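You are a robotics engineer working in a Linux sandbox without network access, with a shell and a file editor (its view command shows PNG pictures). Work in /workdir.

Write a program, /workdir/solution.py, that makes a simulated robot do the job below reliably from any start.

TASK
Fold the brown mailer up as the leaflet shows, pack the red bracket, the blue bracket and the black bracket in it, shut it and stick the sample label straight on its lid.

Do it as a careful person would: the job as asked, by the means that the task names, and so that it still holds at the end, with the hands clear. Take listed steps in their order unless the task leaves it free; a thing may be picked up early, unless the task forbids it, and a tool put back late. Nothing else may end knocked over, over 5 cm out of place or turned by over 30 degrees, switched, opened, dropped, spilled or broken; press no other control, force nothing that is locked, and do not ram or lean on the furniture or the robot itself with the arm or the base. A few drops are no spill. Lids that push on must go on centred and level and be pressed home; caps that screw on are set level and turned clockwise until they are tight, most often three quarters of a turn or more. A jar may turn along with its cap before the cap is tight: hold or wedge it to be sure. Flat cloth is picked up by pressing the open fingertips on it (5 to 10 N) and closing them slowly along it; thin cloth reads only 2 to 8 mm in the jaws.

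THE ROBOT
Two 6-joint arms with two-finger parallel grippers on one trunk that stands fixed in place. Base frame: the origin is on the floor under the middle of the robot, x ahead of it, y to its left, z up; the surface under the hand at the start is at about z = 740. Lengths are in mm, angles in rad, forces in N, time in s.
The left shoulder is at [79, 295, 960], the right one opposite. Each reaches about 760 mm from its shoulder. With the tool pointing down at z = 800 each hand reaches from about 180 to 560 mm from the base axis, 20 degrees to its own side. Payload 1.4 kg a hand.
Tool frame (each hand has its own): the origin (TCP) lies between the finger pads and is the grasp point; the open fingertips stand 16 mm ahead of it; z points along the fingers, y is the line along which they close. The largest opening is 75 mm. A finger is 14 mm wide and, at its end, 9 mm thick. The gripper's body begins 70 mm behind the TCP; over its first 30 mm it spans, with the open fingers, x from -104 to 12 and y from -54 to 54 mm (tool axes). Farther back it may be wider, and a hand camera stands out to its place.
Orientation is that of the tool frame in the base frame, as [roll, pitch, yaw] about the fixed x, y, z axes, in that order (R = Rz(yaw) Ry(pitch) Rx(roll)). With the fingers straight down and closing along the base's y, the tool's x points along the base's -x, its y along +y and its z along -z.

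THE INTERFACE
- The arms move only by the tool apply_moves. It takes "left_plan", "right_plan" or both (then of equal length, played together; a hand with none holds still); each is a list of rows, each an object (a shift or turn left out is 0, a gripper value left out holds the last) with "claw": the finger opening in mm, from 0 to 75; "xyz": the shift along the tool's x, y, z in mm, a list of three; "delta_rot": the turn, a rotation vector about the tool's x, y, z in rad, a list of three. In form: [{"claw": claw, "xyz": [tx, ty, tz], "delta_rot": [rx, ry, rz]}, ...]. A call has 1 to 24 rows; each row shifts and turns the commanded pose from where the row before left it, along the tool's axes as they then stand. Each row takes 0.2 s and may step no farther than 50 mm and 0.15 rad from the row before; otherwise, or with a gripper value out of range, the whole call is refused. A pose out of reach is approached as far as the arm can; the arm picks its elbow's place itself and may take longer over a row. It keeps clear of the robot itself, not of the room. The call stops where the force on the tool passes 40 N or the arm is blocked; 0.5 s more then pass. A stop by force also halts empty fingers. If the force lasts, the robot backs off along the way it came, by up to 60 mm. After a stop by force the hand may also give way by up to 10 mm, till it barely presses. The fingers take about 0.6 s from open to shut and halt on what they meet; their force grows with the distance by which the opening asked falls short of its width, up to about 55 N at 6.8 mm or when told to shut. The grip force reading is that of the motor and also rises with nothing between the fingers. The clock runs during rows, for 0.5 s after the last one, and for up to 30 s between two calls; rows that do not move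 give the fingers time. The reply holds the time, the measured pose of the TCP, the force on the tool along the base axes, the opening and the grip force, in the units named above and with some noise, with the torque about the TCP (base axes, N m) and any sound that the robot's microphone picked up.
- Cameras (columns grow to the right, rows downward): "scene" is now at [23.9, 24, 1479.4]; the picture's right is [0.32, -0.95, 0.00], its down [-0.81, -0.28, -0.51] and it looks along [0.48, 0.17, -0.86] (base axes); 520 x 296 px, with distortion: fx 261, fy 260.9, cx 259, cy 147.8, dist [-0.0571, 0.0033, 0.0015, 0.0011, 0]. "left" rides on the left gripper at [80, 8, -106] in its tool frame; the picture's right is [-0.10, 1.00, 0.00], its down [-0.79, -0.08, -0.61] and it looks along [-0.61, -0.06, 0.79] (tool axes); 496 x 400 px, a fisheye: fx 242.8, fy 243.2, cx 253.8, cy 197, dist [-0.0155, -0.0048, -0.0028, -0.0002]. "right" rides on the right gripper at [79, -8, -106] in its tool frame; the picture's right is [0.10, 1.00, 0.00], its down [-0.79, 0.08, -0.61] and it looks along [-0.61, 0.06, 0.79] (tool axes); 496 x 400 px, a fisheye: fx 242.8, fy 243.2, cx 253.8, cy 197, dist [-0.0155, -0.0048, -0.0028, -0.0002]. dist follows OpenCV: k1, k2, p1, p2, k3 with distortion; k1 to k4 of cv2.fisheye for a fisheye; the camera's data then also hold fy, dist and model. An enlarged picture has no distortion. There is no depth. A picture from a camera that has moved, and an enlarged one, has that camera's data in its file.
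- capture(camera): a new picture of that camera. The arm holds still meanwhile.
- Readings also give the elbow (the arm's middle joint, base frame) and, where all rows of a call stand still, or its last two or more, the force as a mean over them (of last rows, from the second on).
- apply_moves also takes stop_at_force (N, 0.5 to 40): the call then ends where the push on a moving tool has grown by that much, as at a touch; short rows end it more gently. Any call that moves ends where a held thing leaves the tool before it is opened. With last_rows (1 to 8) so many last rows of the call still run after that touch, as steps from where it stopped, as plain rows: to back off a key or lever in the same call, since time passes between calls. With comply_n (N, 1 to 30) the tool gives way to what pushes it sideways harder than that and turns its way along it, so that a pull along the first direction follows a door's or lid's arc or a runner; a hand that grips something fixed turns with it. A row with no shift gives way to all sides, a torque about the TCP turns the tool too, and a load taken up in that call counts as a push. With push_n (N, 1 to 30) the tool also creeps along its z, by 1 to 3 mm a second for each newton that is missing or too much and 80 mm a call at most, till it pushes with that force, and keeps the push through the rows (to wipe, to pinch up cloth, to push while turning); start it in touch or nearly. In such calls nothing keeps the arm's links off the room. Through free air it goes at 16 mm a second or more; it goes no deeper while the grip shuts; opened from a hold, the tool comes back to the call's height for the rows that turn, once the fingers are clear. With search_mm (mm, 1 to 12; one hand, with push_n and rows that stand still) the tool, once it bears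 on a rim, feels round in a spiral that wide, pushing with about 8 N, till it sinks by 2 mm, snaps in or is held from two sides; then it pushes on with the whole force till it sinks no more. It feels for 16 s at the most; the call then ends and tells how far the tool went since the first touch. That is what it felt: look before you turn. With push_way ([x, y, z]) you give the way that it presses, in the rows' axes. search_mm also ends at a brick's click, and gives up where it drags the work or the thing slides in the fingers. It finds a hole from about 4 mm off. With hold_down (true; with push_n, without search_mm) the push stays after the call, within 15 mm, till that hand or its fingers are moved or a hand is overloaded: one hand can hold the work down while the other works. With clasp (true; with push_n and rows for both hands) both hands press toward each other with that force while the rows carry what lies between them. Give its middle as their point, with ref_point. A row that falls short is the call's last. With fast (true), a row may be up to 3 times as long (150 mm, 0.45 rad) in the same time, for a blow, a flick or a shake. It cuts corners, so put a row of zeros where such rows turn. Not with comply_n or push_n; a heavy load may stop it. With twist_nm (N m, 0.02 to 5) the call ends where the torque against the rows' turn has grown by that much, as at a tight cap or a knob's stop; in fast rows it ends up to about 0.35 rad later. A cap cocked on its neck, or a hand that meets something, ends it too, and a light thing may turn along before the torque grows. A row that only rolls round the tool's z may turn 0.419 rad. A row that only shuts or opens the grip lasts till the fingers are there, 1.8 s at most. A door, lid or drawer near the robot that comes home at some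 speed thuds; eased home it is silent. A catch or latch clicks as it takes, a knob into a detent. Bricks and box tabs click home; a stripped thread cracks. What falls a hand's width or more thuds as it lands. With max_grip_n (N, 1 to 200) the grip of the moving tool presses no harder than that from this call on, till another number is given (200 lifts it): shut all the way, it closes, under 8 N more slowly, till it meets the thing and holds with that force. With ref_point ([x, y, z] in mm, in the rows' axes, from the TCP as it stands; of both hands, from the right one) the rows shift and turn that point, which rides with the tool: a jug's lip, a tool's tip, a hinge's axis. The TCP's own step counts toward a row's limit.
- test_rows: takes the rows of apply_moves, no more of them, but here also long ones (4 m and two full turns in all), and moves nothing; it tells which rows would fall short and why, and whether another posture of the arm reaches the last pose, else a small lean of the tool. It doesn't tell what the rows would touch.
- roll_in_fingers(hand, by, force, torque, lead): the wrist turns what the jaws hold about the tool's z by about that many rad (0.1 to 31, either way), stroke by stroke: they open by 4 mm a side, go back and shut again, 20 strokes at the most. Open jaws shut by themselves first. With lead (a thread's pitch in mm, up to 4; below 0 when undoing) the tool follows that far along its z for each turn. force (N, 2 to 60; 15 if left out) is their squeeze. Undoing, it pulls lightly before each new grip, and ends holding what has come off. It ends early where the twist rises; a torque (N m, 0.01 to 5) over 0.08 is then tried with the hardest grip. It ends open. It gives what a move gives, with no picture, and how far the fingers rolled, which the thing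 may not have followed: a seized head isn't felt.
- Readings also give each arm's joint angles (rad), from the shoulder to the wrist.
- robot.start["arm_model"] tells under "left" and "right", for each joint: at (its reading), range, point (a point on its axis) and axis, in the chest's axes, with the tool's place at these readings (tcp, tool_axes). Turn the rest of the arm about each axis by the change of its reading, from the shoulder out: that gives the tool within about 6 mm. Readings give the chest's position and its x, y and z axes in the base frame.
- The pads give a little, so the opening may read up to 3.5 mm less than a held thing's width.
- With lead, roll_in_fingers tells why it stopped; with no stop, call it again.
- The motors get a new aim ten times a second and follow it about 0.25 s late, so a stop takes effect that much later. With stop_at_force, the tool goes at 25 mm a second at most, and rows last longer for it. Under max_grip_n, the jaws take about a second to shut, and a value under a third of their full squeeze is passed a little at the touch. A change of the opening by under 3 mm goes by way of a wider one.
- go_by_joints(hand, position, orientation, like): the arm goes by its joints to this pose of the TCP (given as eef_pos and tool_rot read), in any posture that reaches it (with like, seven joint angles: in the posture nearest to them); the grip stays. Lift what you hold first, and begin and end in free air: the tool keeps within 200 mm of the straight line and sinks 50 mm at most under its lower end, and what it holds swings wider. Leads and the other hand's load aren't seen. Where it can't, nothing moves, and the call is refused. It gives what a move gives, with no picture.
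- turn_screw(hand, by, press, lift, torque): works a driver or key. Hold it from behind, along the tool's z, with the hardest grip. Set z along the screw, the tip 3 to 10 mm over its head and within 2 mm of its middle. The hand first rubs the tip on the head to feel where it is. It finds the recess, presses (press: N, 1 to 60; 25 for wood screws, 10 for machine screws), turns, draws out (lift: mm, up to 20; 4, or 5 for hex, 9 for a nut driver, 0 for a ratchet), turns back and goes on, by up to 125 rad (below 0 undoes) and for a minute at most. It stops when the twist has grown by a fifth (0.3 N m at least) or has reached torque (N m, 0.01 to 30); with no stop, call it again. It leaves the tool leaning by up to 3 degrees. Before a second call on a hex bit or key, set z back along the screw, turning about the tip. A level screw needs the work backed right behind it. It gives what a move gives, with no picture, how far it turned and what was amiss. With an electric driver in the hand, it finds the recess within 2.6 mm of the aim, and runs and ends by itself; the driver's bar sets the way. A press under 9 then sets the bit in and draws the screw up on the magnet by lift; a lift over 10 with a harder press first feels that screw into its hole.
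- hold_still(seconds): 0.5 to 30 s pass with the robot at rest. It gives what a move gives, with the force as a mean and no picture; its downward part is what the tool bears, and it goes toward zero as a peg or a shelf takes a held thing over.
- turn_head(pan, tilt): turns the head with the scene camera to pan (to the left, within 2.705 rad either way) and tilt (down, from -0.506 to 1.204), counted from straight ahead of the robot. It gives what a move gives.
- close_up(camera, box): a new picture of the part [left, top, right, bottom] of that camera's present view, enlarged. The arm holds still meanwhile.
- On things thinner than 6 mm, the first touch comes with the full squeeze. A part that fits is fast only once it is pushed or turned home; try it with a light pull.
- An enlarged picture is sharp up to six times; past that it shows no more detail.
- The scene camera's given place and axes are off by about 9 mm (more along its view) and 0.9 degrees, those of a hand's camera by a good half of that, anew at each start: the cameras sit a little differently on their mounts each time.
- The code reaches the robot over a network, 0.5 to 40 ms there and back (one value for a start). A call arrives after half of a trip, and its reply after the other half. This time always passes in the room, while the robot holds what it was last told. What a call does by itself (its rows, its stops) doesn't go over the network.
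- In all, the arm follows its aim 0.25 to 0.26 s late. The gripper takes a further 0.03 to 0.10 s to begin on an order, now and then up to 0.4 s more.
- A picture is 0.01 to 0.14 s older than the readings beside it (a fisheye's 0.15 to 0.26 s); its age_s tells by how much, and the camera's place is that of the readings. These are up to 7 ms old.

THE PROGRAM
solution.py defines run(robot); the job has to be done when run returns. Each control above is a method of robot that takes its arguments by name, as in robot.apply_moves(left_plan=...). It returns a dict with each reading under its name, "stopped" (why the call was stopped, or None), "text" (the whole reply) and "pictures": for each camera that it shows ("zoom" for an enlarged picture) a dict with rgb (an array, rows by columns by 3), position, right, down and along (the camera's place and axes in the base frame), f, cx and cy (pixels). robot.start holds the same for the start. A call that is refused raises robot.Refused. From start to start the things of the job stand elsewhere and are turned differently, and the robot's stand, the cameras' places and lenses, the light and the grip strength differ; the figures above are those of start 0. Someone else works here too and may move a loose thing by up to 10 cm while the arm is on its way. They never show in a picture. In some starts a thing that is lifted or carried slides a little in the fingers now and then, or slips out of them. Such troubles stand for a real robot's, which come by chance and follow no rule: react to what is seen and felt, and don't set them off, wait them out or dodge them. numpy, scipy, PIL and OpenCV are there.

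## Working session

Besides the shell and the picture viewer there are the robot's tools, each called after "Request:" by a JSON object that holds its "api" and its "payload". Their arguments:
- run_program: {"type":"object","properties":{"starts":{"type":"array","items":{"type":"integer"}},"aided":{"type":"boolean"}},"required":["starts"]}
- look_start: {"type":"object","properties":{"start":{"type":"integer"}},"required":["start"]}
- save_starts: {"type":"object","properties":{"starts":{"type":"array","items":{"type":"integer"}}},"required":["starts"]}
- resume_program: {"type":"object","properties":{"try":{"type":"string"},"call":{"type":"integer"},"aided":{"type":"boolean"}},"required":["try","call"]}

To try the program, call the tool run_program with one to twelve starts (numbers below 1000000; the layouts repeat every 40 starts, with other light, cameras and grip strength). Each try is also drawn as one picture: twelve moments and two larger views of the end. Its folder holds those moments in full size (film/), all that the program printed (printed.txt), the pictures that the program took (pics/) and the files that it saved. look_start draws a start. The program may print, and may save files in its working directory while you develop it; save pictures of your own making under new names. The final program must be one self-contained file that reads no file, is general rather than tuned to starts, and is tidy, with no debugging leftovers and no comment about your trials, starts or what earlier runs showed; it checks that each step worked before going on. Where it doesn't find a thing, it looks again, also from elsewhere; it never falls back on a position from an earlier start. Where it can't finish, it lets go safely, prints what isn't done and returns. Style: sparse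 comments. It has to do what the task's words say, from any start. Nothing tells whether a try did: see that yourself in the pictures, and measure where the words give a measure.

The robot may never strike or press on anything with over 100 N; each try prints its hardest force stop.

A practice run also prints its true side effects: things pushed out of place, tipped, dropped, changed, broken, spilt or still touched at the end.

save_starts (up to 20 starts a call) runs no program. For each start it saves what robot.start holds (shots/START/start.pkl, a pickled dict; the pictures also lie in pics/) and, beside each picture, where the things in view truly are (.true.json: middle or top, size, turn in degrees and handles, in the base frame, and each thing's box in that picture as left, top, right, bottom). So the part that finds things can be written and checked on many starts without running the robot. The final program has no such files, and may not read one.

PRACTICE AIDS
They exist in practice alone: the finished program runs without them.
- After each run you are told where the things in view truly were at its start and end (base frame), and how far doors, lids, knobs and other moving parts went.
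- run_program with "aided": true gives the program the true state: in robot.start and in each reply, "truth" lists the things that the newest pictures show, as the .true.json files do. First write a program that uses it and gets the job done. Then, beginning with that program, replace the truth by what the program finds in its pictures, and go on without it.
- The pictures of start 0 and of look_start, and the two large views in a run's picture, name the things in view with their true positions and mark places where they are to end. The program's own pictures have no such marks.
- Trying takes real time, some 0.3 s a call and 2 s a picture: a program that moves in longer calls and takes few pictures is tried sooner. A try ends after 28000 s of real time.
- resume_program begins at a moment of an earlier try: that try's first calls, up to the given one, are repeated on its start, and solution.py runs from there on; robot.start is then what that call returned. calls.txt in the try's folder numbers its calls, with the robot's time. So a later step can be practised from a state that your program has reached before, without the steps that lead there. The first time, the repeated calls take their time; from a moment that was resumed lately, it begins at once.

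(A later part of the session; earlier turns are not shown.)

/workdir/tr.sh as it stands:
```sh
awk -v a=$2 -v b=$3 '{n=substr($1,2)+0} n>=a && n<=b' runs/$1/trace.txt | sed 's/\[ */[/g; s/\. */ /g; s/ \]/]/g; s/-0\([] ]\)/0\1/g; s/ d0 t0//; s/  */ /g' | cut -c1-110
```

```bash
cd /workdir && for a in "44 378 409" "44 490 501" "49 285 296" "42 346 357" "78 365 376" "62 353 384" "76 335 366"; do set -- $a; echo == $1; bash tr.sh 129_start$1 $2 $3 | grep -v ' w [lr]'; done
```

```text
== 44
#385 m l [-120 -3 53] err [9 1 1] [0 -1 0] w26 0/26 g0 F2 
#387 m l [-163 -5 107] err [1 0 0] [0 0 0] w71 9/72 g0 F5 
#395 m l [-119 -5 52] err [10 -1 0] [0 -2 -1] w26 1/26 g0 F3 
#397 m l [-164 -6 107] err [0 -1 1] [0 0 0] w71 7/72 g0 F2 
#405 m l [-117 -2 53] err [12 2 1] [0 -2 -1] w25 3/26 g0 F1 
#407 m l [-163 -5 108] err [1 0 2] [0 0 0] w71 9/72 g0 F1 
== 44
#490 m r [59 -17 12] err [1 3 5] [0 0 0] w35 7/36 g0 F6 
#491 m r [61 -18 4] err [3 2 -3] [0 -2 0] w35 7/36 g0 F15 
#497 m l [-133 -3 53] err [-4 2 1] [0 1 0] w26 0/26 g2 F2 
#499 m l [-166 -5 107] err [-2 1 1] [0 0 0] w72 5/72 g0 F2 
== 49
#292 m l [-131 -1 54] err [-2 3 2] [0 0 0] w26 2/26 g1 F4 
#294 m l [-164 -2 106] err [0 3 -1] [0 0 0] w72 3/72 g0 F3 
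== 42
#353 m l [-132 -2 54] err [-3 3 2] [1 1 0] w26 4/26 g1 F3 
#355 m l [-163 -3 107] err [1 2 1] [0 0 0] w71 8/72 g0 F3 
== 78
#372 m l [-129 -3 55] err [0 2 3] [0 0 0] w26 2/26 g0 F3 
#374 m l [-166 -4 108] err [-1 1 2] [0 0 0] w72 5/72 g0 F3 
== 62
#360 m l [-120 -3 52] err [9 1 0] [0 -2 -1] w26 2/26 g0 F1 
#362 m l [-163 -4 107] err [1 1 0] [0 0 0] w71 8/72 g0 F3 
#370 m l [-118 -4 50] err [12 0 -2] [0 -2 -1] w25 6/26 g0 F5 
#372 m l [-162 -1 105] err [2 4 -1] [0 0 0] w72 4/72 g0 F8 
#380 m l [-126 -2 53] err [3 2 1] [0 0 0] w26 4/26 g1 F2 
#382 m l [-164 -1 109] err [0 4 3] [0 0 0] w72 0/72 g0 F6 
== 76
#342 m l [-121 -1 55] err [8 3 3] [1 -2 0] w25 8/26 g0 F1 
#344 m l [-164 -3 107] err [0 2 1] [0 0 0] w72 0/72 g0 F3 
#352 m l [-119 -4 54] err [10 0 2] [0 -2 -1] w26 2/26 g0 F1 
#354 m l [-165 -3 106] err [-1 2 -1] [0 0 0] w72 0/72 g0 F2 
#362 m l [-127 -3 55] err [2 1 3] [0 -1 0] w25 8/26 g1 F4 
#364 m l [-165 -5 108] err [0 0 1] [0 0 0] w72 2/72 g0 F5 
```

```bash
cd /workdir; ls; wc -l src/*.py; cat tmp/cfg.py
```

```text
build.py
exp
keep
lg.py
lg.sh
mont.py
old
pics
runs
shots
solution.py
src
start0
sub.py
tmp
tr.sh
   302 src/a_base.py
   159 src/b_rig.py
   109 src/c_box.py
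   147 src/d_see.py
   119 src/e_cal.py
   384 src/f_plan.py
   513 src/g_ways.py
   159 src/h_find.py
   227 src/i_fit.py
   111 src/m_watch.py
   850 src/n_job.py
  3080 total
STOP=(); MAXFAIL=5; STEPS=26; UNAIDED=True; SEEN=(); WATCHED=[]
def prepare(job):
    trace(job,('haul','pry_front','set_front','set_back','close_side','pack','fold_flaps','shut','press_lid','stick'))
    import traceback
    tr=Job.travel
    def travel(self,hand,pose,claw,but=(),high=False):
        tr(self,hand,pose,claw,but,high)
        if high: record(self,'held',[self.look('scene',pose[:3,3]+cuboid((-110,110),(-110,110),[-20])),self.look(hand),self.look(other(hand))],hand=hand,pose=self.rig[hand].pose,box=self.box.pose)
    Job.travel=travel
```

```bash
cd /workdir; cat src/n_job.py
```

```text
# ---------------------------------------------------------------- what each stretch of work needs

SLOTS = (-42, 0, 42)

# Where the mailer suits the arms best, if the bench has room for it there.
WALL_PLACE, SIDE_PLACE, LID_PLACE = flat(450, 190, rad(-128)), flat(430, 115, rad(-90)), flat(400, -20, rad(-95))


class Work(dict):
    """For each hand that may lead: the mailer's shapes and the motions that want room."""

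    def __init__(self, usual, **leads):
        super().__init__(leads)
        self.usual = usual


def locked(box, side):
    return box.bent({side + " outer": 90, side + " top": 80, side + " inner": 100, **dict.fromkeys(EARS[side], 90)})


def wall_pin(box, hand):
    return pinning(box, hand, list(product((40, 60, 80, 100, 120), (0, 25))), 62, [{"front": 90}, {"front": 147}], 1.0)


def side_pin(box, hand):
    """Holds the mailer down on one side. A grip on the finished wall is twisted so that it bears the far side down."""
    if box.angles[hand + " inner"] > 85:
        ways, s = clamping(box, hand), SIDES[hand]
        twist = box.pose @ hinge(vec(s * 90, 0, 0), Y, -s * rad(3)) @ inv(box.pose)
        ways.add(twist @ ways.steps[1][0], ways.grip, push=-13 * Z)
        return ways
    return pinning(box, hand, list(product((30, 45, 58, 70), (-20, -5, 10))), 36, [dict.fromkeys(EARS[other(hand)], 86)], 0.3)


def front_work(box):
    box = box.bent({"front": max(box.angles["front"], 52)})
    return Work(WALL_PLACE, left=([box], [wall_pin(box, "right"), sweeping(box, "left")]))


def back_work(box):
    box = box.bent({"front": 84})
    return Work(WALL_PLACE, right=([box, pitched(box, 90, 15), pitched(box, 148, 0)],
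                                   [levering(box, "right"), heeling(box, "right"), crushing(box, "left")]))


def side_work(box, sides):
    work = Work(SIDE_PLACE)
    for side in sides:
        ears = [name for name in EARS[side] if box.angles[name] < 65]
        tucked = box.bent(dict.fromkeys(ears, 86))
        work[side] = [box], [rolling(tucked, side), lifting(tucked, side), curling(tucked, side), side_pin(box, other(side)),
                             *[tucking(box.bent(dict.fromkeys(ears[:k], 86)), side, ear) for k, ear in enumerate(ears)]]
    return work


def packing_work(box):
    ways = [moving("right", "", slots(box, x)[0], False, slots(box, x), box.raised(), twists=[0]) for x in SLOTS[::2]]
    return Work(LID_PLACE, right=([box], ways))


def flap_work(box):
    work = Work(LID_PLACE)
    for holder in [hand for hand in HANDS if box.angles[hand + " wing"] < 20] or HANDS:
        first, second = other(holder) + " wing", holder + " wing"
        pinched = box.bent({first: 172})
        tucked = pinched.bent({"tuck": 53})
        needs = [(second, holding(box, holder)), (first, bending(box, other(holder), first)),
                 (None, folding(box.bent({first: 35}), other(holder))), ("tuck", bending(pinched, holder, "tuck")),
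                 (second, bending(tucked, holder, second)), (None, folding(tucked.bent({second: 35}), holder))]
        work[holder] = [box], [ways for name, ways in needs if box.angles.get(name, 0) < 20]
    return work


def shutting_work(box):
    if box.angles["tuck"] < 30:
        box = box.bent({"lid": 22, "tuck": 53, "left wing": 103, "right wing": 103})
    return Work(LID_PLACE, **{h: ([box], [shutting(box, h), backing(box, other(h))]) for h in HANDS})


def closed(box):
    return box.bent({"back": 84, "lid": 97, "tuck": 88, "left wing": 90, "right wing": 90})


# ---------------------------------------------------------------- the job

class Job(Watch):
    def __init__(self, robot):
        super().__init__(robot)
        self.packed, self.shunned, self.pressed, self.labelled = {}, [], False, False
        self.tabs = dict.fromkeys(SIDES, 0)

    @property
    def troubles(self):
        return Failed, self.rig.robot.Refused

    # ------------------------------------------------------------ moving about

    def travel(self, hand, pose, claw, but=(), high=False):
        rig, arm = self.rig, self.rig[hand]
        if arm.astray:
            rig.jump(hand, arm.pose)
        poses, room = route(arm, self.bench, pose, claw, self.box.cloud(), posture(rig[other(hand)]), but, high)
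        if room < -16:
            raise Cramped("the %s hand has no free way" % hand)
        rig.go(hand, list(zip(poses, [arm.claw] * min(2, len(poses) - 1) + [claw] * len(poses))), 45, 0.14)
        rig.settle(hand)

    def park(self, *hands):
        for hand in hands:
            arm = self.rig[hand]
            if gap(arm.aim, home_pose(arm))[0] > 5:
                self.travel(hand, home_pose(arm), arm.claw)

    def choose(self, choices, mate=None, near=None):
        for ways in choices:
            ways.choose(self.rig, self.bench, posture(self.rig[other(ways.hand)]) if mate is None else mate, near)
        return max(choices, key=lambda ways: ways.score)

    def postures(self, ways):
        return postures(self.rig[ways.hand], ways.choose(self.rig, self.bench).legs)

    @contextmanager
    def as_if(self, held):
        """For the time that a hand holds the mailer in another shape than it rests in."""
        box, self.box = self.box, held
        try:
            yield box
        finally:
            self.box = box

    def approach(self, make, mate=None, look=None):
        """Goes to the start of the best of the ways that make() offers, and plans anew on what it sees from there."""
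        ways = self.choose(make(), mate)
        for _ in range(4):
            if ways.room < -7:
                raise Cramped("the %s hand has no room" % ways.hand)
            hand, (start, claw, _) = ways.hand, ways.legs[0]
            self.travel(hand, start, claw, ways.but)
            (look or self.observe)(hand)
            ways = self.choose(make(), mate, start)
            if ways.hand != hand:
                self.park(hand)
            elif ways.room >= -7 and max(np.divide(gap(self.rig[hand].aim, ways.legs[0][0]), (22, 0.3))) < 1:
                self.rig.go(hand, ways.legs[0], 12, 0.1, 0)
                return ways
        raise Failed("the work won't lie still")

    def enter(self, hand, leg):
        self.rig.go(hand, leg, 8)
        self.rig.settle(hand)

    def take(self, hand, leg, what, claw=0):
        self.enter(hand, leg)
        self.rig.go(hand, leg)
        self.rig.grip(hand, claw)
        if self.rig[hand].width < claw + 1:
            raise Failed("the fingers missed the " + what)

    def drop(self, hand, claw, distance):
        self.rig.grip(hand, claw)
        self.rig.go(hand, backed(self.rig[hand].aim, distance), 12, rest=0)

    def pin(self, make, mate):
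        ways = self.approach(lambda: [make()], mate)
        (pose, claw, _), (held, grip, push) = ways.legs[1], ways.legs[-1]
        self.enter(ways.hand, backed(pose, 12))
        self.rig.go(ways.hand, pose, 4, rest=0)
        if grip < claw:
            self.rig.grip(ways.hand, grip)
        self.rig.press(ways.hand, (held, grip, 1.25 * push))
        return ways.legs

    def unpin(self, hand, legs):
        self.rig.go(hand, legs[1][0], 15, rest=0)
        self.rig.grip(hand, legs[1][1], 0)
        self.rig.go(hand, legs[0][0], 15, rest=0)

    def back_off(self, hand, claw):
        rig, arm = self.rig, self.rig[hand]
        arm.contact = TIP
        if gap(arm.aim, home_pose(arm))[0] > 5:
            if arm.astray:
                rig.jump(hand, arm.pose)
            rig.go(hand, arm.pose, 15, rest=0)
            rig.grip(hand, max(arm.claw or arm.width + 12, claw))
            for _ in range(2):
                rig.go(hand, backed(arm.aim, 25), 12, rest=0)

    def withdraw(self):
        """Lets go of everything and takes both hands away; wide open, if the mailer comes along."""
        for claw in (24, 75):
            for hand in HANDS:
                with suppress(*self.troubles):
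                    self.back_off(hand, claw)
            with suppress(Lost):
                self.observe()
                break
        for hand, arm in self.rig.arms.items():
            try:
                self.park(hand)
            except self.troubles:
                with suppress(*self.troubles):
                    self.rig.jump(hand, home_pose(arm))

    def seek(self, what, spot, *cameras):
        """Spots a thing; failing that, with the hands out of the way, and then from the hands over the bench."""
        if spot(*cameras):
            return
        self.park(*HANDS)
        if spot():
            return
        for y, hand in product((300, 120), HANDS[::-1]):
            with suppress(Cramped):
                self.travel(hand, frame(attitude(180, 0, 22), (410, self.rig[hand].side * y, 1000)), 75)
            seen = spot(wide=hand)
            self.park(hand)
            if seen:
                return
        raise Failed("the %s isn't to be seen" % what)

    def seek_bracket(self, colour, *cameras):
        self.seek(colour + " bracket", partial(self.spot, colour), *cameras)

    # ------------------------------------------------------------ getting ready

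    def survey(self, hand, count=9):
        """Sights of the flat blank from a hand's camera in many postures. Also notes where it sees its fingertips."""
        rig, eye, sights, lights = self.rig, self.rig.eyes[hand], [], []
        for pose in survey_poses(rig[hand], eye, self.bench, self.box.pose, count):
            try:
                self.travel(hand, pose, 75)
            except Failed:
                continue
            rig.wait(0.6)
            view = rig.look(hand)
            sight = sight_blank(view, self.box.pose)
            if sight:
                sights.append(dict(sight, pic=view.raw, camera=hand, q=rig[hand].q.copy()))
            lights.append(view.light)
        self.park(hand)
        if lights:
            light = np.percentile(lights, 70, axis=0).astype(np.float32)
            eye.tips = [find_tip(eye.pic, light, project(eye.pic, eye.nominal, tip)) for tip in TIPS]
        return sights

    def get_ready(self):
        """Finds everything, and learns how the arms and cameras truly sit by looking at the flat blank."""
        rig = self.rig
        rig.call("turn_head", pan=0.1, tilt=1.035)
        for hand in HANDS:
            rig.jump(hand, home_pose(rig[hand]))
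        view = rig.look("scene")
        rig.eyes["scene"].pic = {k: v for k, v in view.raw.items() if k != "rgb"}
        self.bench, placings, hands = find_bench(view), [], list(HANDS)
        self.spot_label()
        for _ in range(5):
            self.box = Box(find_blank(rig.look("scene"))[0])
            before = sight_from_head(rig, self.box.pose)
            sights = self.survey(hands[0])
            after = sight_from_head(rig, self.box.pose)
            if before and after and len(sights) > 4 and gap(before[0]["cam"], after[0]["cam"])[0] < 12:
                if placings and distances(self.box.pose, placings[-1][0]) < 12:
                    placings[-1][1].extend(sights)
                else:
                    placings.append((self.box.pose, before + sights))
                hands.pop(0)
            if not hands:
                break
        else:
            raise Failed("the flat mailer isn't to be seen well")
        self.box = Box(adjust(rig, placings)[0][-1])
        self.bench = find_bench(rig.look("scene"))
        self.seek("label", self.spot_label)
        for colour in BRACKETS:
            self.seek_bracket(colour)

    # ------------------------------------------------------------ making room

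    def rate(self, bench, works, places, floor):
        room = np.full(len(places), 99.0)
        for work in works:
            k = np.flatnonzero(room > floor)
            if len(k):
                rooms = [rate_places(self.rig, bench, places[k], *needs, floor) for needs in work.values()]
                room[k] = np.minimum(room[k], np.max(rooms, 0))
        return room - self.dislike(places)

    def dislike(self, places):
        """A mark against places near those where the work has proved cramped."""
        return sum(12 * np.exp(-(distances(places, pose) / 40) ** 2) for pose in self.shunned)

    def search(self, bench, works, floor, effort=8):
        """The best place that the mailer can be slid to for these stretches of work, and the room there."""
        def worth(room):
            return np.minimum(room, 13) + np.minimum(room - 4, 0)

        def oddness(places):
            return np.hypot(distances(places, works[0].usual), 60) / 18

        here = self.box.pose
        best = (self.rate(bench, works, here[None], floor)[0], here)
        top = worth(best[0]) - oddness(here) if best[0] > floor else -99
        cost = 4 + oddness(PLACES) + distances(PLACES, here) / 400
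        for chunk in np.split(np.argsort(cost), 30 * 2 ** np.arange(7))[:effort]:
            least = top + cost[chunk[0]]
            if least >= 13:
                break
            room = self.rate(bench, works, PLACES[chunk], max(floor, least, min(least / 2 + 2, 4)))
            for k in np.argsort(cost[chunk] - worth(room))[:4]:
                if room[k] > floor and worth(room[k]) - cost[chunk[k]] > top:
                    missed = self.rate(bench, works, PLACES[chunk[k]] @ MISSES, -12).min()
                    left = min(room[k], max(missed + 6, room[k] - 10)) + min(slide(bench, self.box, PLACES[chunk[k]])[1], 0)
                    if worth(left) - cost[chunk[k]] > top:
                        top, best = worth(left) - cost[chunk[k]], (left, PLACES[chunk[k]])
        return best

    def find_place(self, works, wishes=()):
        """Where to do the work; if it can be, a place that also suits the work to come. Clears brackets off it."""
        room, place = self.search(self.bench, [*works, *wishes], 4, 5) if wishes else (0, None)
        if room < 7:
            room, place = self.search(self.bench, works, -8)
        if room < 6 and self.brackets:
            bare = self.bench.without(*self.brackets)
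            more, there = self.search(bare, works, room + 3)
            if more > room + 3:
                place, path = there, slide(bare, self.box, there)[0] @ inv(self.box.pose)
                for colour in list(self.brackets):
                    bench = self.bench.without(*set(self.brackets) - {colour})
                    if (self.rate(bench, works, place[None], -8)[0] < min(more, 9) - 1
                            or (footing(bench, self.box, path) < np.minimum(footing(bare, self.box, path), 8)).any()):
                        self.shelve(colour)
        return place

    def make_room(self, work, wishes=()):
        """Slides the mailer to where the work has room. Tells which hand is to lead."""
        place = self.find_place([work], wishes)
        for _ in range(6):
            if distances(place, self.box.pose) < 9:
                break
            self.haul(place)
        places = np.array([place, self.box.pose])
        return max(work, key=lambda lead: np.maximum(rate_places(self.rig, self.bench, places, *work[lead], -12), -15).sum())
< truncated lines 345-540 >
..._room(side_work(self.box, sides),
                                      [side_work(self.box, [side]) for side in sides] if len(sides) > 1 else ())
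                self.fold_side(side)
            for _ in range(2):
                if self.rolled(side) and not self.home(side):
                    self.seat(side)
        finally:
            if side and self.home(side):
                self.locked.append(side)
                self.box = locked(self.box, side)

    def fold_side(self, side):
        pinned = self.pin(lambda: side_pin(self.box, other(side)), self.postures(rolling(self.box, side)))
        for name in EARS[side] * 2:
            if self.box.angles[name] < 65:
                self.tuck_ear(side, name)
        if min(self.box.angles[name] for name in EARS[side]) < 55:
            raise Failed("an ear doesn't stay in")
        for effort in (1, 1.25, 1.5, None):
            if sum(self.box.angles[name] for name in flap(side)) > 40:
                break
            if not effort:
                raise Failed("a side flap stays flat")
            self.curl(side, effort)
        if self.box.angles[side + " outer"] < 22:
            self.lift(side)
        for name in EARS[side]:
            if self.box.angles[PANELS[name].parent] < 84 and self.choose([squaring(self.box, side, name)]).room > -3:
                self.square(side, name)
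        self.roll(side)
        self.unpin(other(side), pinned)

    # ------------------------------------------------------------ the brackets

    def carry(self, colour, ends):
        """Moves a bracket to one of the poses that ends() gives."""
        def make():
            return [moving(hand, colour, self.brackets[colour], self.lies[colour], ends(), self.box.raised(), **manner)
                    for hand in HANDS for manner in MANNERS]

        rig, ways = self.rig, self.approach(make, look=lambda hand: self.seek_bracket(colour, hand, "scene"))
        hand, legs, shift, before = ways.hand, ways.legs, np.eye(4), self.box.pose
        self.take(hand, legs[1], colour + " bracket")
        try:
            rig.go(hand, legs[2][0], 12)
            self.travel(hand, legs[3][0], 0, ways.but)
            if rig[hand].width > 1 and self.in_box(ways.ends[ways.way]):
                self.observe(hand)
                shift = self.box.pose @ inv(before)
                self.travel(hand, shift @ legs[3][0], 0, ways.but)
            if rig[hand].width < 1:
                raise Failed("the %s bracket has slipped out of the fingers" % colour)
        except Failed:
            if rig[hand].width > 1:
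                self.travel(hand, legs[2][0], 0, ways.but)
                rig.go(hand, legs[1][0], 8)
            raise
        rig.go(hand, shift @ legs[4][0], 8)
        rig.grip(hand, max(legs[4][1], rig[hand].width + 12))
        rig.go(hand, shift @ legs[5][0], 12, rest=0)
        self.place_bracket(colour, shift @ ways.ends[ways.way], self.lies[colour])
        self.park(hand)
        self.observe()
        self.spot(colour, "scene")

    def shelve(self, colour):
        """Sets a bracket aside to the right, within easy reach."""
        spots = np.array([flat(x, y, rad(yaw)) for x in range(260, 521, 20) for y in range(-420, -59, 20) for yaw in (-90, -50)])
        corners = spread(spots, cuboid((-12, 12), (-33, 33), [30]))
        free = np.min([self.bench.distance(corners, but=[colour]), corners[..., 0].min(1) - self.bench.front + 20,
                       np.linalg.norm(spots[:, None, :3, 3] - self.box.cloud()[::5], axis=-1).min(1) - 40], 0)
        worth = np.minimum(free, 45) - spots[:, 1, 3] / 8 - np.abs(spots[:, 0, 3] - 380) / 12 - 99 * (free < 22)
        spots = spots[np.argsort(-worth)[:6]]
        self.carry(colour, lambda: np.r_[spots, spots @ flat(0, 0, np.pi, 0)])

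    def pack(self):
        for colour in list(self.brackets):
            self.spot(colour, "scene")
        colour = min(self.brackets, key=lambda c: (not self.in_box(self.brackets[c]), self.brackets[c][0, 3]))
        again = self.in_box(self.brackets[colour])
        if not self.packed and not again:
            self.make_room(packing_work(self.box), [flap_work(self.box)])
        x = max(SLOTS, key=lambda x: min([34] + [abs(x - taken) for taken in self.packed.values()]))
        try:
            self.carry(colour, lambda: slots(self.box, x))
        except Cramped:
            self.withdraw()
            if not again:
                return self.shelve(colour)
        corners = at(inv(self.box.pose) @ self.brackets[colour], np.vstack(BRACKET[self.lies[colour]]))
        clear = corners[:, 1].min() > -47 and np.abs(corners[:, 0]).max() < 70
        if self.in_box(self.brackets[colour]) and (clear or again):
            self.packed[colour] = corners[:, 0].mean()
            del self.brackets[colour]

    # ------------------------------------------------------------ the lid

    def bend(self, hand, name):
        legs = self.approach(lambda: [bending(self.box, hand, name)]).legs
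        self.take(hand, legs[1], name)
        self.rig.go(hand, legs[2:6 if name == "tuck" else 5], 5, 0.08, 3)
        if name == "tuck":
            self.rig.wait(4)
        self.rig.go(hand, legs[6 if name == "tuck" else 5:-2], 5, 0.08, 0)
        self.drop(hand, 30, 50)
        self.expect({name: 53 if name == "tuck" else 35})
        self.observe(hand)

    def fold_wing(self, hand, pinching):
        """Ends with the wing pinched against the lid. The other hand, if it holds on, takes up the push."""
        rig, name, holder = self.rig, hand + " wing", other(hand)
        if self.box.angles[name] < 20:
            self.bend(hand, name)
        legs = self.approach(lambda: [folding(self.box, hand)]).legs
        hold, claw, share = rig[holder].aim, rig[holder].claw, rig[holder].claw == 0
        self.enter(hand, legs[1])
        pinching.append(hand)
        rig.move(5, 0.1, 1, **{hand: legs[2:-1], holder: [(hold, claw, -leg[2] * share) for leg in legs[2:-1]]})
        rig.move(3, 0.1, 2, **{hand: legs[-1], holder: hold})
        rig.wait(6)
        self.expect({name: 170 if rig[hand].width < 12 else 100}, 8)

    def let_go(self, hand):
        arm = self.rig[hand]
        self.expect({hand + " wing": 103})
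        self.rig.go(hand, (shifted(arm.aim, self.box.frame("lid")[:3, 2] * 27), 75), 5, rest=0)
        self.rig.go(hand, backed(arm.aim, 70), 10, rest=0)

    def tip_lid(self, hand):
        rig, legs = self.rig, self.choose([tipping(self.box, hand, self.rig[hand].aim[None])]).legs
        poses = np.array([leg[0] for leg in legs[:4]])
        count = int(np.cumprod(leeway(rig[hand], self.bench, poses, 6) > 0).sum())
        if count > 2:
            rig.go(hand, legs[1:count], 5, rest=2)
            rig.wait(4)
            rig.go(hand, legs[4 if count == 4 else 1][0], 5, rest=0)
            self.expect({"lid": 25 if count == 4 else 15})

    def fold_flaps(self):
        holder = self.make_room(flap_work(self.box), [shutting_work(self.box), self.label_work()])
        worker, pinching, holds = other(holder), [], self.box.angles[holder + " wing"] < 20
        if holds:
            legs = self.approach(lambda: [holding(self.box, holder)], self.postures(folding(self.box, worker))).legs
            self.take(holder, legs[1], "lid")
        try:
            self.fold_wing(worker, pinching)
            if holds:
                self.drop(holder, 30, 70)
            if self.box.angles["tuck"] < 40:
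                self.bend(holder, "tuck")
            self.fold_wing(holder, pinching)
            self.let_go(pinching.pop(0))
            self.park(worker)
            if self.box.angles["lid"] < 12:
                self.tip_lid(holder)
        finally:
            for hand in pinching:
                self.let_go(hand)

    def shutting_hand(self):
        """The mailer is moved only if it must be, for its tipped lid leaves few grips."""
        work = shutting_work(self.box)
        rooms = {hand: min(ways.choose(self.rig, self.bench).room for ways in needs) for hand, (_, needs) in work.items()}
        hand = max(rooms, key=rooms.get)
        if rooms[hand] - self.dislike(self.box.pose) > -4:
            return hand
        try:
            return self.make_room(work)
        except Cramped:
            self.withdraw()
            return hand

    def steer_tuck(self, hand, line):
        rig, legs = self.rig, self.approach(lambda: [shutting(self.box, hand, line)]).legs
        planned, deeper = self.box.pose, 0

        def adjusted(pose, claw, push, share=1.0):
            return self.box.pose @ shifted(inv(planned) @ pose, Y * deeper * share), claw, push

        for leg in legs[1:6]:
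            rig.go(hand, leg, 5)
        self.expect({"lid": 148 - self.box.angles["back"], "tuck": 98}, 15)
        for _ in range(4):
            self.observe(hand)
            lack = 7 - tuck_end(self.box)[1]
            if lack < 1.5:
                break
            deeper += min(lack, 6)
            rig.go(hand, adjusted(*legs[5]), 3, rest=2)
            self.expect({name: self.box.angles[name] for name in ("lid", "tuck")}, 8)
        rig.go(hand, adjusted(*legs[6]), 4)
        for leg, share in zip(legs[7:10], (0.5, 0.2, 0)):
            rig.go(hand, adjusted(*leg, share), 3, rest=2)
        rig.go(hand, [rig[hand].aim, adjusted(*legs[10], 0)], 6, rest=0)
        self.expect({"lid": 92, "tuck": 88}, 30)

    def shut(self):
        rig, hand = self.rig, self.shutting_hand()
        stop = other(hand)
        legs = self.approach(lambda: [backing(self.box, stop)], self.postures(shutting(self.box, hand))).legs
        pose, ahead = legs[1][0], -self.box.pose[:3, 1]
        self.enter(stop, shifted(pose, Z * 4 - ahead * 4))
        pose = shifted(pose, ahead * 9)
        rig.go(stop, [shifted(pose, Z * 3), pose, (pose, 0, -12 * Z)], 4)
        self.box = self.box.moved(shifted(self.box.pose, ahead * 5))
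        self.steer_tuck(hand, at(inv(self.box.pose) @ pose, TIP)[0])
        clear = shifted(pose, Z * 5 - ahead * 15)
        rig.go(stop, [pose, clear, backed(clear, 40)], 8, rest=0)
        self.observe(hand)

    def press_lid(self):
        rig, ways = self.rig, self.approach(lambda: [pressing(self.box, hand) for hand in HANDS])
        self.enter(ways.hand, ways.legs[1])
        rig.go(ways.hand, ways.legs[2:4], 4, rest=2)
        rig.wait(6)
        rig.go(ways.hand, ways.legs[4:], 8, rest=0)
        self.expect({"lid": 181 - self.box.angles["back"]}, 10)
        self.pressed = True

    # ------------------------------------------------------------ the label

    def label_work(self):
        box, bench, work = closed(self.box), self.bench.without(*self.brackets), Work(LID_PLACE)
        for hand in HANDS:
            ways = labelling(box.moved(flat(0, 2000, 0)), hand, self.label)
            if ways.rooms(self.rig[hand], bench, None, ways.steps[:4]).max() > 2:
                good = ways.rooms(self.rig[hand], bench, None, ways.steps[:4]) > 2
                ways = labelling(box, hand, self.label)
                ways.steps = [(poses[good], *more) for poses, *more in ways.steps[4:]]
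                work[hand] = [box], [ways, dabbing(other(hand), label_place(box), [(0, 24), (0, -24)])]
        return work or shutting_work(self.box)

    def stick(self):
        rig = self.rig
        ways = self.approach(lambda: [labelling(self.box, hand, self.label) for hand in HANDS],
                             look=lambda hand: self.seek("label", self.spot_label, hand, "scene"))
        hand, legs, place = ways.hand, ways.legs, ways.places[ways.way]
        helper = other(hand)
        self.enter(hand, legs[1])
        rig.go(hand, legs[1])
        rig.grip(hand, 0, 2)
        rig.go(hand, legs[2:4], 5)
        self.travel(hand, legs[4][0], 0, ways.but, True)
        if self.sight_label("scene", self.label[:3, 3]) is not None:
            raise Failed("the label has stayed on its feeder")
        rig.go(hand, legs[5], 5, rest=2)
        fingers = at(rig[hand].pose, hand_points(14))
        dab = self.approach(lambda: [dabbing(helper, place, [(0, 24)], fingers)], look=lambda _: None).legs
        rig.go(helper, [dab[1], (dab[1][0], 0, -6 * Z)], 5, rest=2)
        rig.go(hand, legs[6], 3, rest=2)
        rig.go(hand, legs[7:9], 4, rest=2)
        rig.go(hand, legs[9], 12, rest=0)
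        self.park(hand)
        rig.go(helper, [dab[1][0], dab[0]], rest=0)
        spots = [(0, 6), (0, -12), (0, -30), (-20, -30), (20, -30), (20, 28), (-20, 28)]
        legs = self.approach(lambda: [dabbing(helper, place, spots)], look=lambda _: None).legs
        for above, (pose, _, _) in zip(legs[::2], legs[1::2]):
            rig.go(helper, [above, pose, (pose, 0, -5 * Z)], 8, rest=2)
            rig.go(helper, [pose, above], 8, rest=0)
        self.park(helper)
        self.observe()
        if self.label_on_lid() is None:
            raise Failed("the label isn't to be seen on the lid")
        self.labelled = True

    # ------------------------------------------------------------ the whole

    def pending(self):
        """The next thing to do, in words, and the step that does it."""
        angles = self.box.angles
        if not self.locked and max(angles[name] for names in EARS.values() for name in names) < 40:
            if angles["front"] < 42:
                return "raise the front wall", self.lift_front
            if angles["front"] < 79:
                return "set the front wall upright", self.set_front
            if angles["back"] < 79:
                return "set the back wall upright", self.set_back
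        if len(self.locked) < 2:
            return "close the sides", self.close_side
        if self.brackets:
            return "pack the brackets", self.pack
        _, inside, above = tuck_end(self.box)
        if inside < -4 or above > -4:
            if angles["lid"] < 45 and (min(angles["left wing"], angles["right wing"]) < 84 or angles["tuck"] < 35):
                return "fold the wings and the tuck", self.fold_flaps
            return "shut the lid", self.shut
        if not self.pressed or angles["back"] + angles["lid"] < 176:
            return "press the lid home", self.press_lid
        if not self.labelled:
            return "stick the label on", self.stick
        return None, None

    def work(self):
        tries = {}
        while True:
            what, step = self.pending()
            tries[what] = tries.get(what, 0) + 1
            if what is None:
                return
            if tries[what] > 8:
                raise Failed("couldn't " + what)
            try:
                step()
                self.park(*HANDS)
            except self.troubles as trouble:
                print("While trying to %s: %s" % (what, trouble))
                if isinstance(trouble, Cramped):
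                    self.shunned.append(self.box.pose)
                self.doubt = dict.fromkeys(self.box.angles, 25)
                self.withdraw()
            self.observe()
```

```bash
cd /workdir; sed -n 343,545p src/n_job.py
```

```text
        places = np.array([place, self.box.pose])
        return max(work, key=lambda lead: np.maximum(rate_places(self.rig, self.bench, places, *work[lead], -12), -15).sum())

    def hauling(self, place):
        """Grips on a wall; the farther they can take the mailer on its way, the better."""
        box, path, choices = self.box, slide(self.bench, self.box, place)[0], []
        if box.angles["front"] < 14:
            raise Failed("the front wall lies too low for a grip")
        grip = clamping if box.angles["lid"] > 12 else carrying if box.angles["front"] > 72 else scooping
        for hand in HANDS:
            ways = grip(box, hand)
            ways.paths = (path @ inv(box.pose))[:, None] @ ways.steps[-1][0]
            free = [leeway(self.rig[hand], self.bench, np.r_[poses, backed(poses, 45)], 26).reshape(2, -1).min(0)
                    for poses in ways.paths]
            ways.places, ways.progress = path, np.cumprod(np.array(free) > 2, 0).sum(0)
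            ways.cost = ways.cost + 60 * (1 - ways.progress / len(path)) + 8 * (ways.progress < len(path))
            choices.append(ways)
        return choices

    def haul(self, place):
        rig, ways = self.rig, self.approach(lambda: self.hauling(place))
        hand, legs, count = ways.hand, ways.legs, max(ways.progress[ways.way], 1)
        scooped = len(legs) > 2
        if scooped:
            self.enter(hand, legs[1])
            rig.go(hand, legs[2:4], 4)
            rig.go(hand, legs[4], 4, rest=2)
            rig.grip(hand, 0, 0)
            rig.go(hand, legs[5:], 4, 0.08)
            if rig[hand].width < 1:
                raise Failed("the fingers missed the front wall")
        else:
            self.take(hand, legs[1], "wall", ways.grip)
        rig.go(hand, list(ways.paths[:count, ways.way]), 12, 0.08)
        shift = ways.places[count - 1] @ inv(self.box.pose)
        self.box = self.box.moved(ways.places[count - 1])
        if scooped:
            rig.wait(4)
            poses = shift @ np.array([leg[0] for leg in legs[6:4:-1]])
            free = leeway(rig[hand], self.bench, np.r_[poses, backed(poses, 45)], 30).reshape(2, -1).min(0)
            rig.go(hand, [rig[hand].aim, *poses[np.cumprod(free > 2) > 0]], 5, 0.08, 0)
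            self.expect({"front": max(52, self.box.angles["front"])})
        self.drop(hand, legs[0][1], 45)
        self.park(hand)
        self.observe()

    # ------------------------------------------------------------ the front and back walls

    def pry_front(self):
        rig, ways = self.rig, self.approach(lambda: [prying(self.box, hand) for hand in HANDS])
        hand, k, rest = ways.hand, ways.way, self.box.angles["front"]
        arm, press, span = rig[hand], -20 * Z, 12 + WALL * np.cos(rad(rest))
        claw = min(75, span + 8)
        first = ways.pose(-2, claw)[k]
        self.enter(hand, (shifted(first, Z * (10 + WALL * np.sin(rad(rest)))), claw))
        rig.go(hand, [first, (first, claw, press)], 4)
        claw = span - 5
        rig.grip(hand, claw)
        arm.contact = ways.heel[k]
        for angle in range(6, int(ways.roll[k]) + 1, 4):
            if arm.squeeze < 7.5:
                claw -= 3.3
                if claw < 42:
                    break
                rig.grip(hand, claw)
            rig.go(hand, (ways.pose(angle, arm.width + 4)[k], claw, press))
        rig.wait(6)
        rig.go(hand, (arm.aim, claw, press / 2), rest=0)
        rig.go(hand, (ways.pose(angle, 75)[k], 75, press / 2), 3)
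        arm.contact = TIP
        rig.go(hand, [arm.aim, shifted(arm.aim, Z * 20), shifted(ways.pose(angle / 2, 75)[k], Z * 60)], 12, 0.1, 0)
        self.expect({"front": max(rest, 0.55 * angle + rest / 2)})

    def lift_front(self):
        if self.box.angles["front"] > 17 and self.choose([scooping(self.box, hand) for hand in HANDS]).room > 2:
            self.haul(self.find_place([front_work(self.box)], [back_work(self.box)]))
        else:
            self.pry_front()

    def set_front(self):
        rig, hand = self.rig, self.make_room(front_work(self.box))
        pinned = self.pin(lambda: wall_pin(self.box, other(hand)), self.postures(sweeping(self.box, hand)))
        legs = self.approach(lambda: [sweeping(self.box, hand)]).legs
        self.enter(hand, legs[1])
        rig.go(hand, legs[2:-1] + [(legs[-1][0], 0, legs[-2][2])])
        rig.press(hand, legs[-1])
        rig.wait(8)
        rig.go(hand, [leg[0] for leg in legs[:2:-1] + legs[1::-1]], 8, 0.1, 0)
        self.expect({"front": 85})
        self.unpin(other(hand), pinned)

    def take_ear(self, hand):
        """Grips a back ear; while it lies flat, the other hand tilts the blank for that. Gives the legs to come."""
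        holder, box = other(hand), self.box
        if box.angles["back"] < 30:
            legs = self.approach(lambda: [heeling(self.box, hand)], self.postures(levering(box, hand))[:2]).legs
            self.take(holder, legs[1], "front wall")
            self.rig.go(holder, legs[2], 10, 0.06)
            with self.as_if(heeled(self.box, hand)) as box:
                legs = self.approach(lambda: [levering(box, hand)], look=lambda _: None).legs
                self.take(hand, legs[1], "back ear")
                self.drop(holder, 30, 55)
                self.park(holder)
        else:
            legs = self.approach(lambda: [levering(self.box, hand)]).legs
            self.take(hand, legs[1], "back ear")
        return legs[2:-1]

    def set_back(self):
        rig, hand = self.rig, self.make_room(back_work(self.box))
        helper, legs = other(hand), self.take_ear(hand)
        raising, holding, relaxing = legs[:-7], legs[-7:-3], legs[-3:]
        self.expect({"back": 85, hand + " back ear": -5})
        rig.go(hand, raising, 8, 0.06)
        try:
            with self.as_if(pitched(self.box, *RAISE[-1][:2])) as box:
                mate = np.r_[posture(rig[hand]), postures(rig[hand], holding)]
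                legs = self.approach(lambda: [crushing(box, helper)], mate, lambda _: None).legs
                self.enter(helper, legs[1])
                rig.move(6, 0.06, **{hand: holding[:3], helper: legs[2:4] + [(legs[4][0], 0, legs[3][2])]})
                rig.press(helper, legs[4])
                rig.wait(8)
                rig.move(6, 0.06, **{hand: holding[3], helper: legs[5]})
                rig.go(helper, legs[6], 12, rest=0)
                self.park(helper)
        finally:
            if not rig[helper].push.any():
                rig.go(hand, relaxing, 8, 0.06)
        self.drop(hand, 24, 50)

    # ------------------------------------------------------------ the sides

    def tuck_ear(self, side, name):
        legs = self.approach(lambda: [tucking(self.box, side, name)]).legs
        self.enter(side, legs[1])
        self.rig.go(side, legs[2:])
        self.rig.wait(6)
        self.rig.go(side, [leg[0] for leg in legs[-2:-5:-1]] + [backed(legs[-4][0], 60)], 8, 0.1, 0)
        self.expect({name: 82})
        self.observe(side)

    def curl(self, side, effort):
        legs = self.approach(lambda: [curling(self.box, side, effort)]).legs
        self.rig.go(side, legs[1:-3], 5)
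        self.rig.wait(5)
        self.rig.go(side, legs[-3:], 10, rest=0)
        self.expect({side + " outer": 3, side + " top": 45, side + " inner": 14})
        self.observe(side)

    def lift(self, side):
        legs = self.approach(lambda: [lifting(self.box, side)]).legs
        self.take(side, legs[1], "inner wall")
        self.rig.go(side, legs[2:-2], 5)
        self.rig.wait(6)
        self.rig.go(side, legs[-2], 8, rest=0)
        self.drop(side, 40, 45)
        self.expect({side + " outer": 40, side + " top": 26, side + " inner": 6})
        self.observe(side)

    def square(self, side, name):
        legs = self.approach(lambda: [squaring(self.box, side, name)]).legs
        self.take(side, legs[1], name)
        self.rig.go(side, legs[2], 3, rest=5)
        self.rig.go(side, legs[2][0], rest=0)
        self.drop(side, 24, 50)
        self.expect({name: 88, name.split()[1]: 86}, 6)

    def roll(self, side):
        rig, legs = self.rig, self.approach(lambda: [rolling(self.box, side)]).legs
        self.enter(side, legs[1])
        self.expect({side + " outer": 90, side + " top": 78, side + " inner": 100}, 40)
        for leg in legs[2:len(ROLL)] + legs[len(ROLL):-len(LEAVE)] * 3:
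            if self.home(side) or not rig.strive(side, leg, 5):
                break
        rig.go(side, legs[-len(LEAVE):], 8, rest=0)
        self.observe(side)

    def seat(self, side):
        legs = self.approach(lambda: [seating(self.box, side)]).legs
        self.rig.go(side, legs[1:3], 4, rest=5)
        self.rig.go(side, legs[3:], 8, rest=0)

    def home(self, side):
        """Whether both tabs of the side in hand have been heard to click into their slots."""
        self.tabs[side] += self.rig.clicks
        self.rig.clicks = 0
        return self.tabs[side] >= 2

    def rolled(self, side):
        return self.box.angles[side + " outer"] > 80 and self.box.angles[side + " inner"] > 85

    def close_side(self):
        sides = [side for side in SIDES if side not in self.locked]
        sides = [side for side in sides if max(self.box.angles[name] for name in EARS[side]) > 50] or sides
        side = next((side for side in sides if self.rolled(side)), None)
        try:
            if side is None:
                side = self.make_room(side_work(self.box, sides),
                                      [side_work(self.box, [side]) for side in sides] if len(sides) > 1 else ())
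                self.fold_side(side)
            for _ in range(2):
                if self.rolled(side) and not self.home(side):
                    self.seat(side)
```

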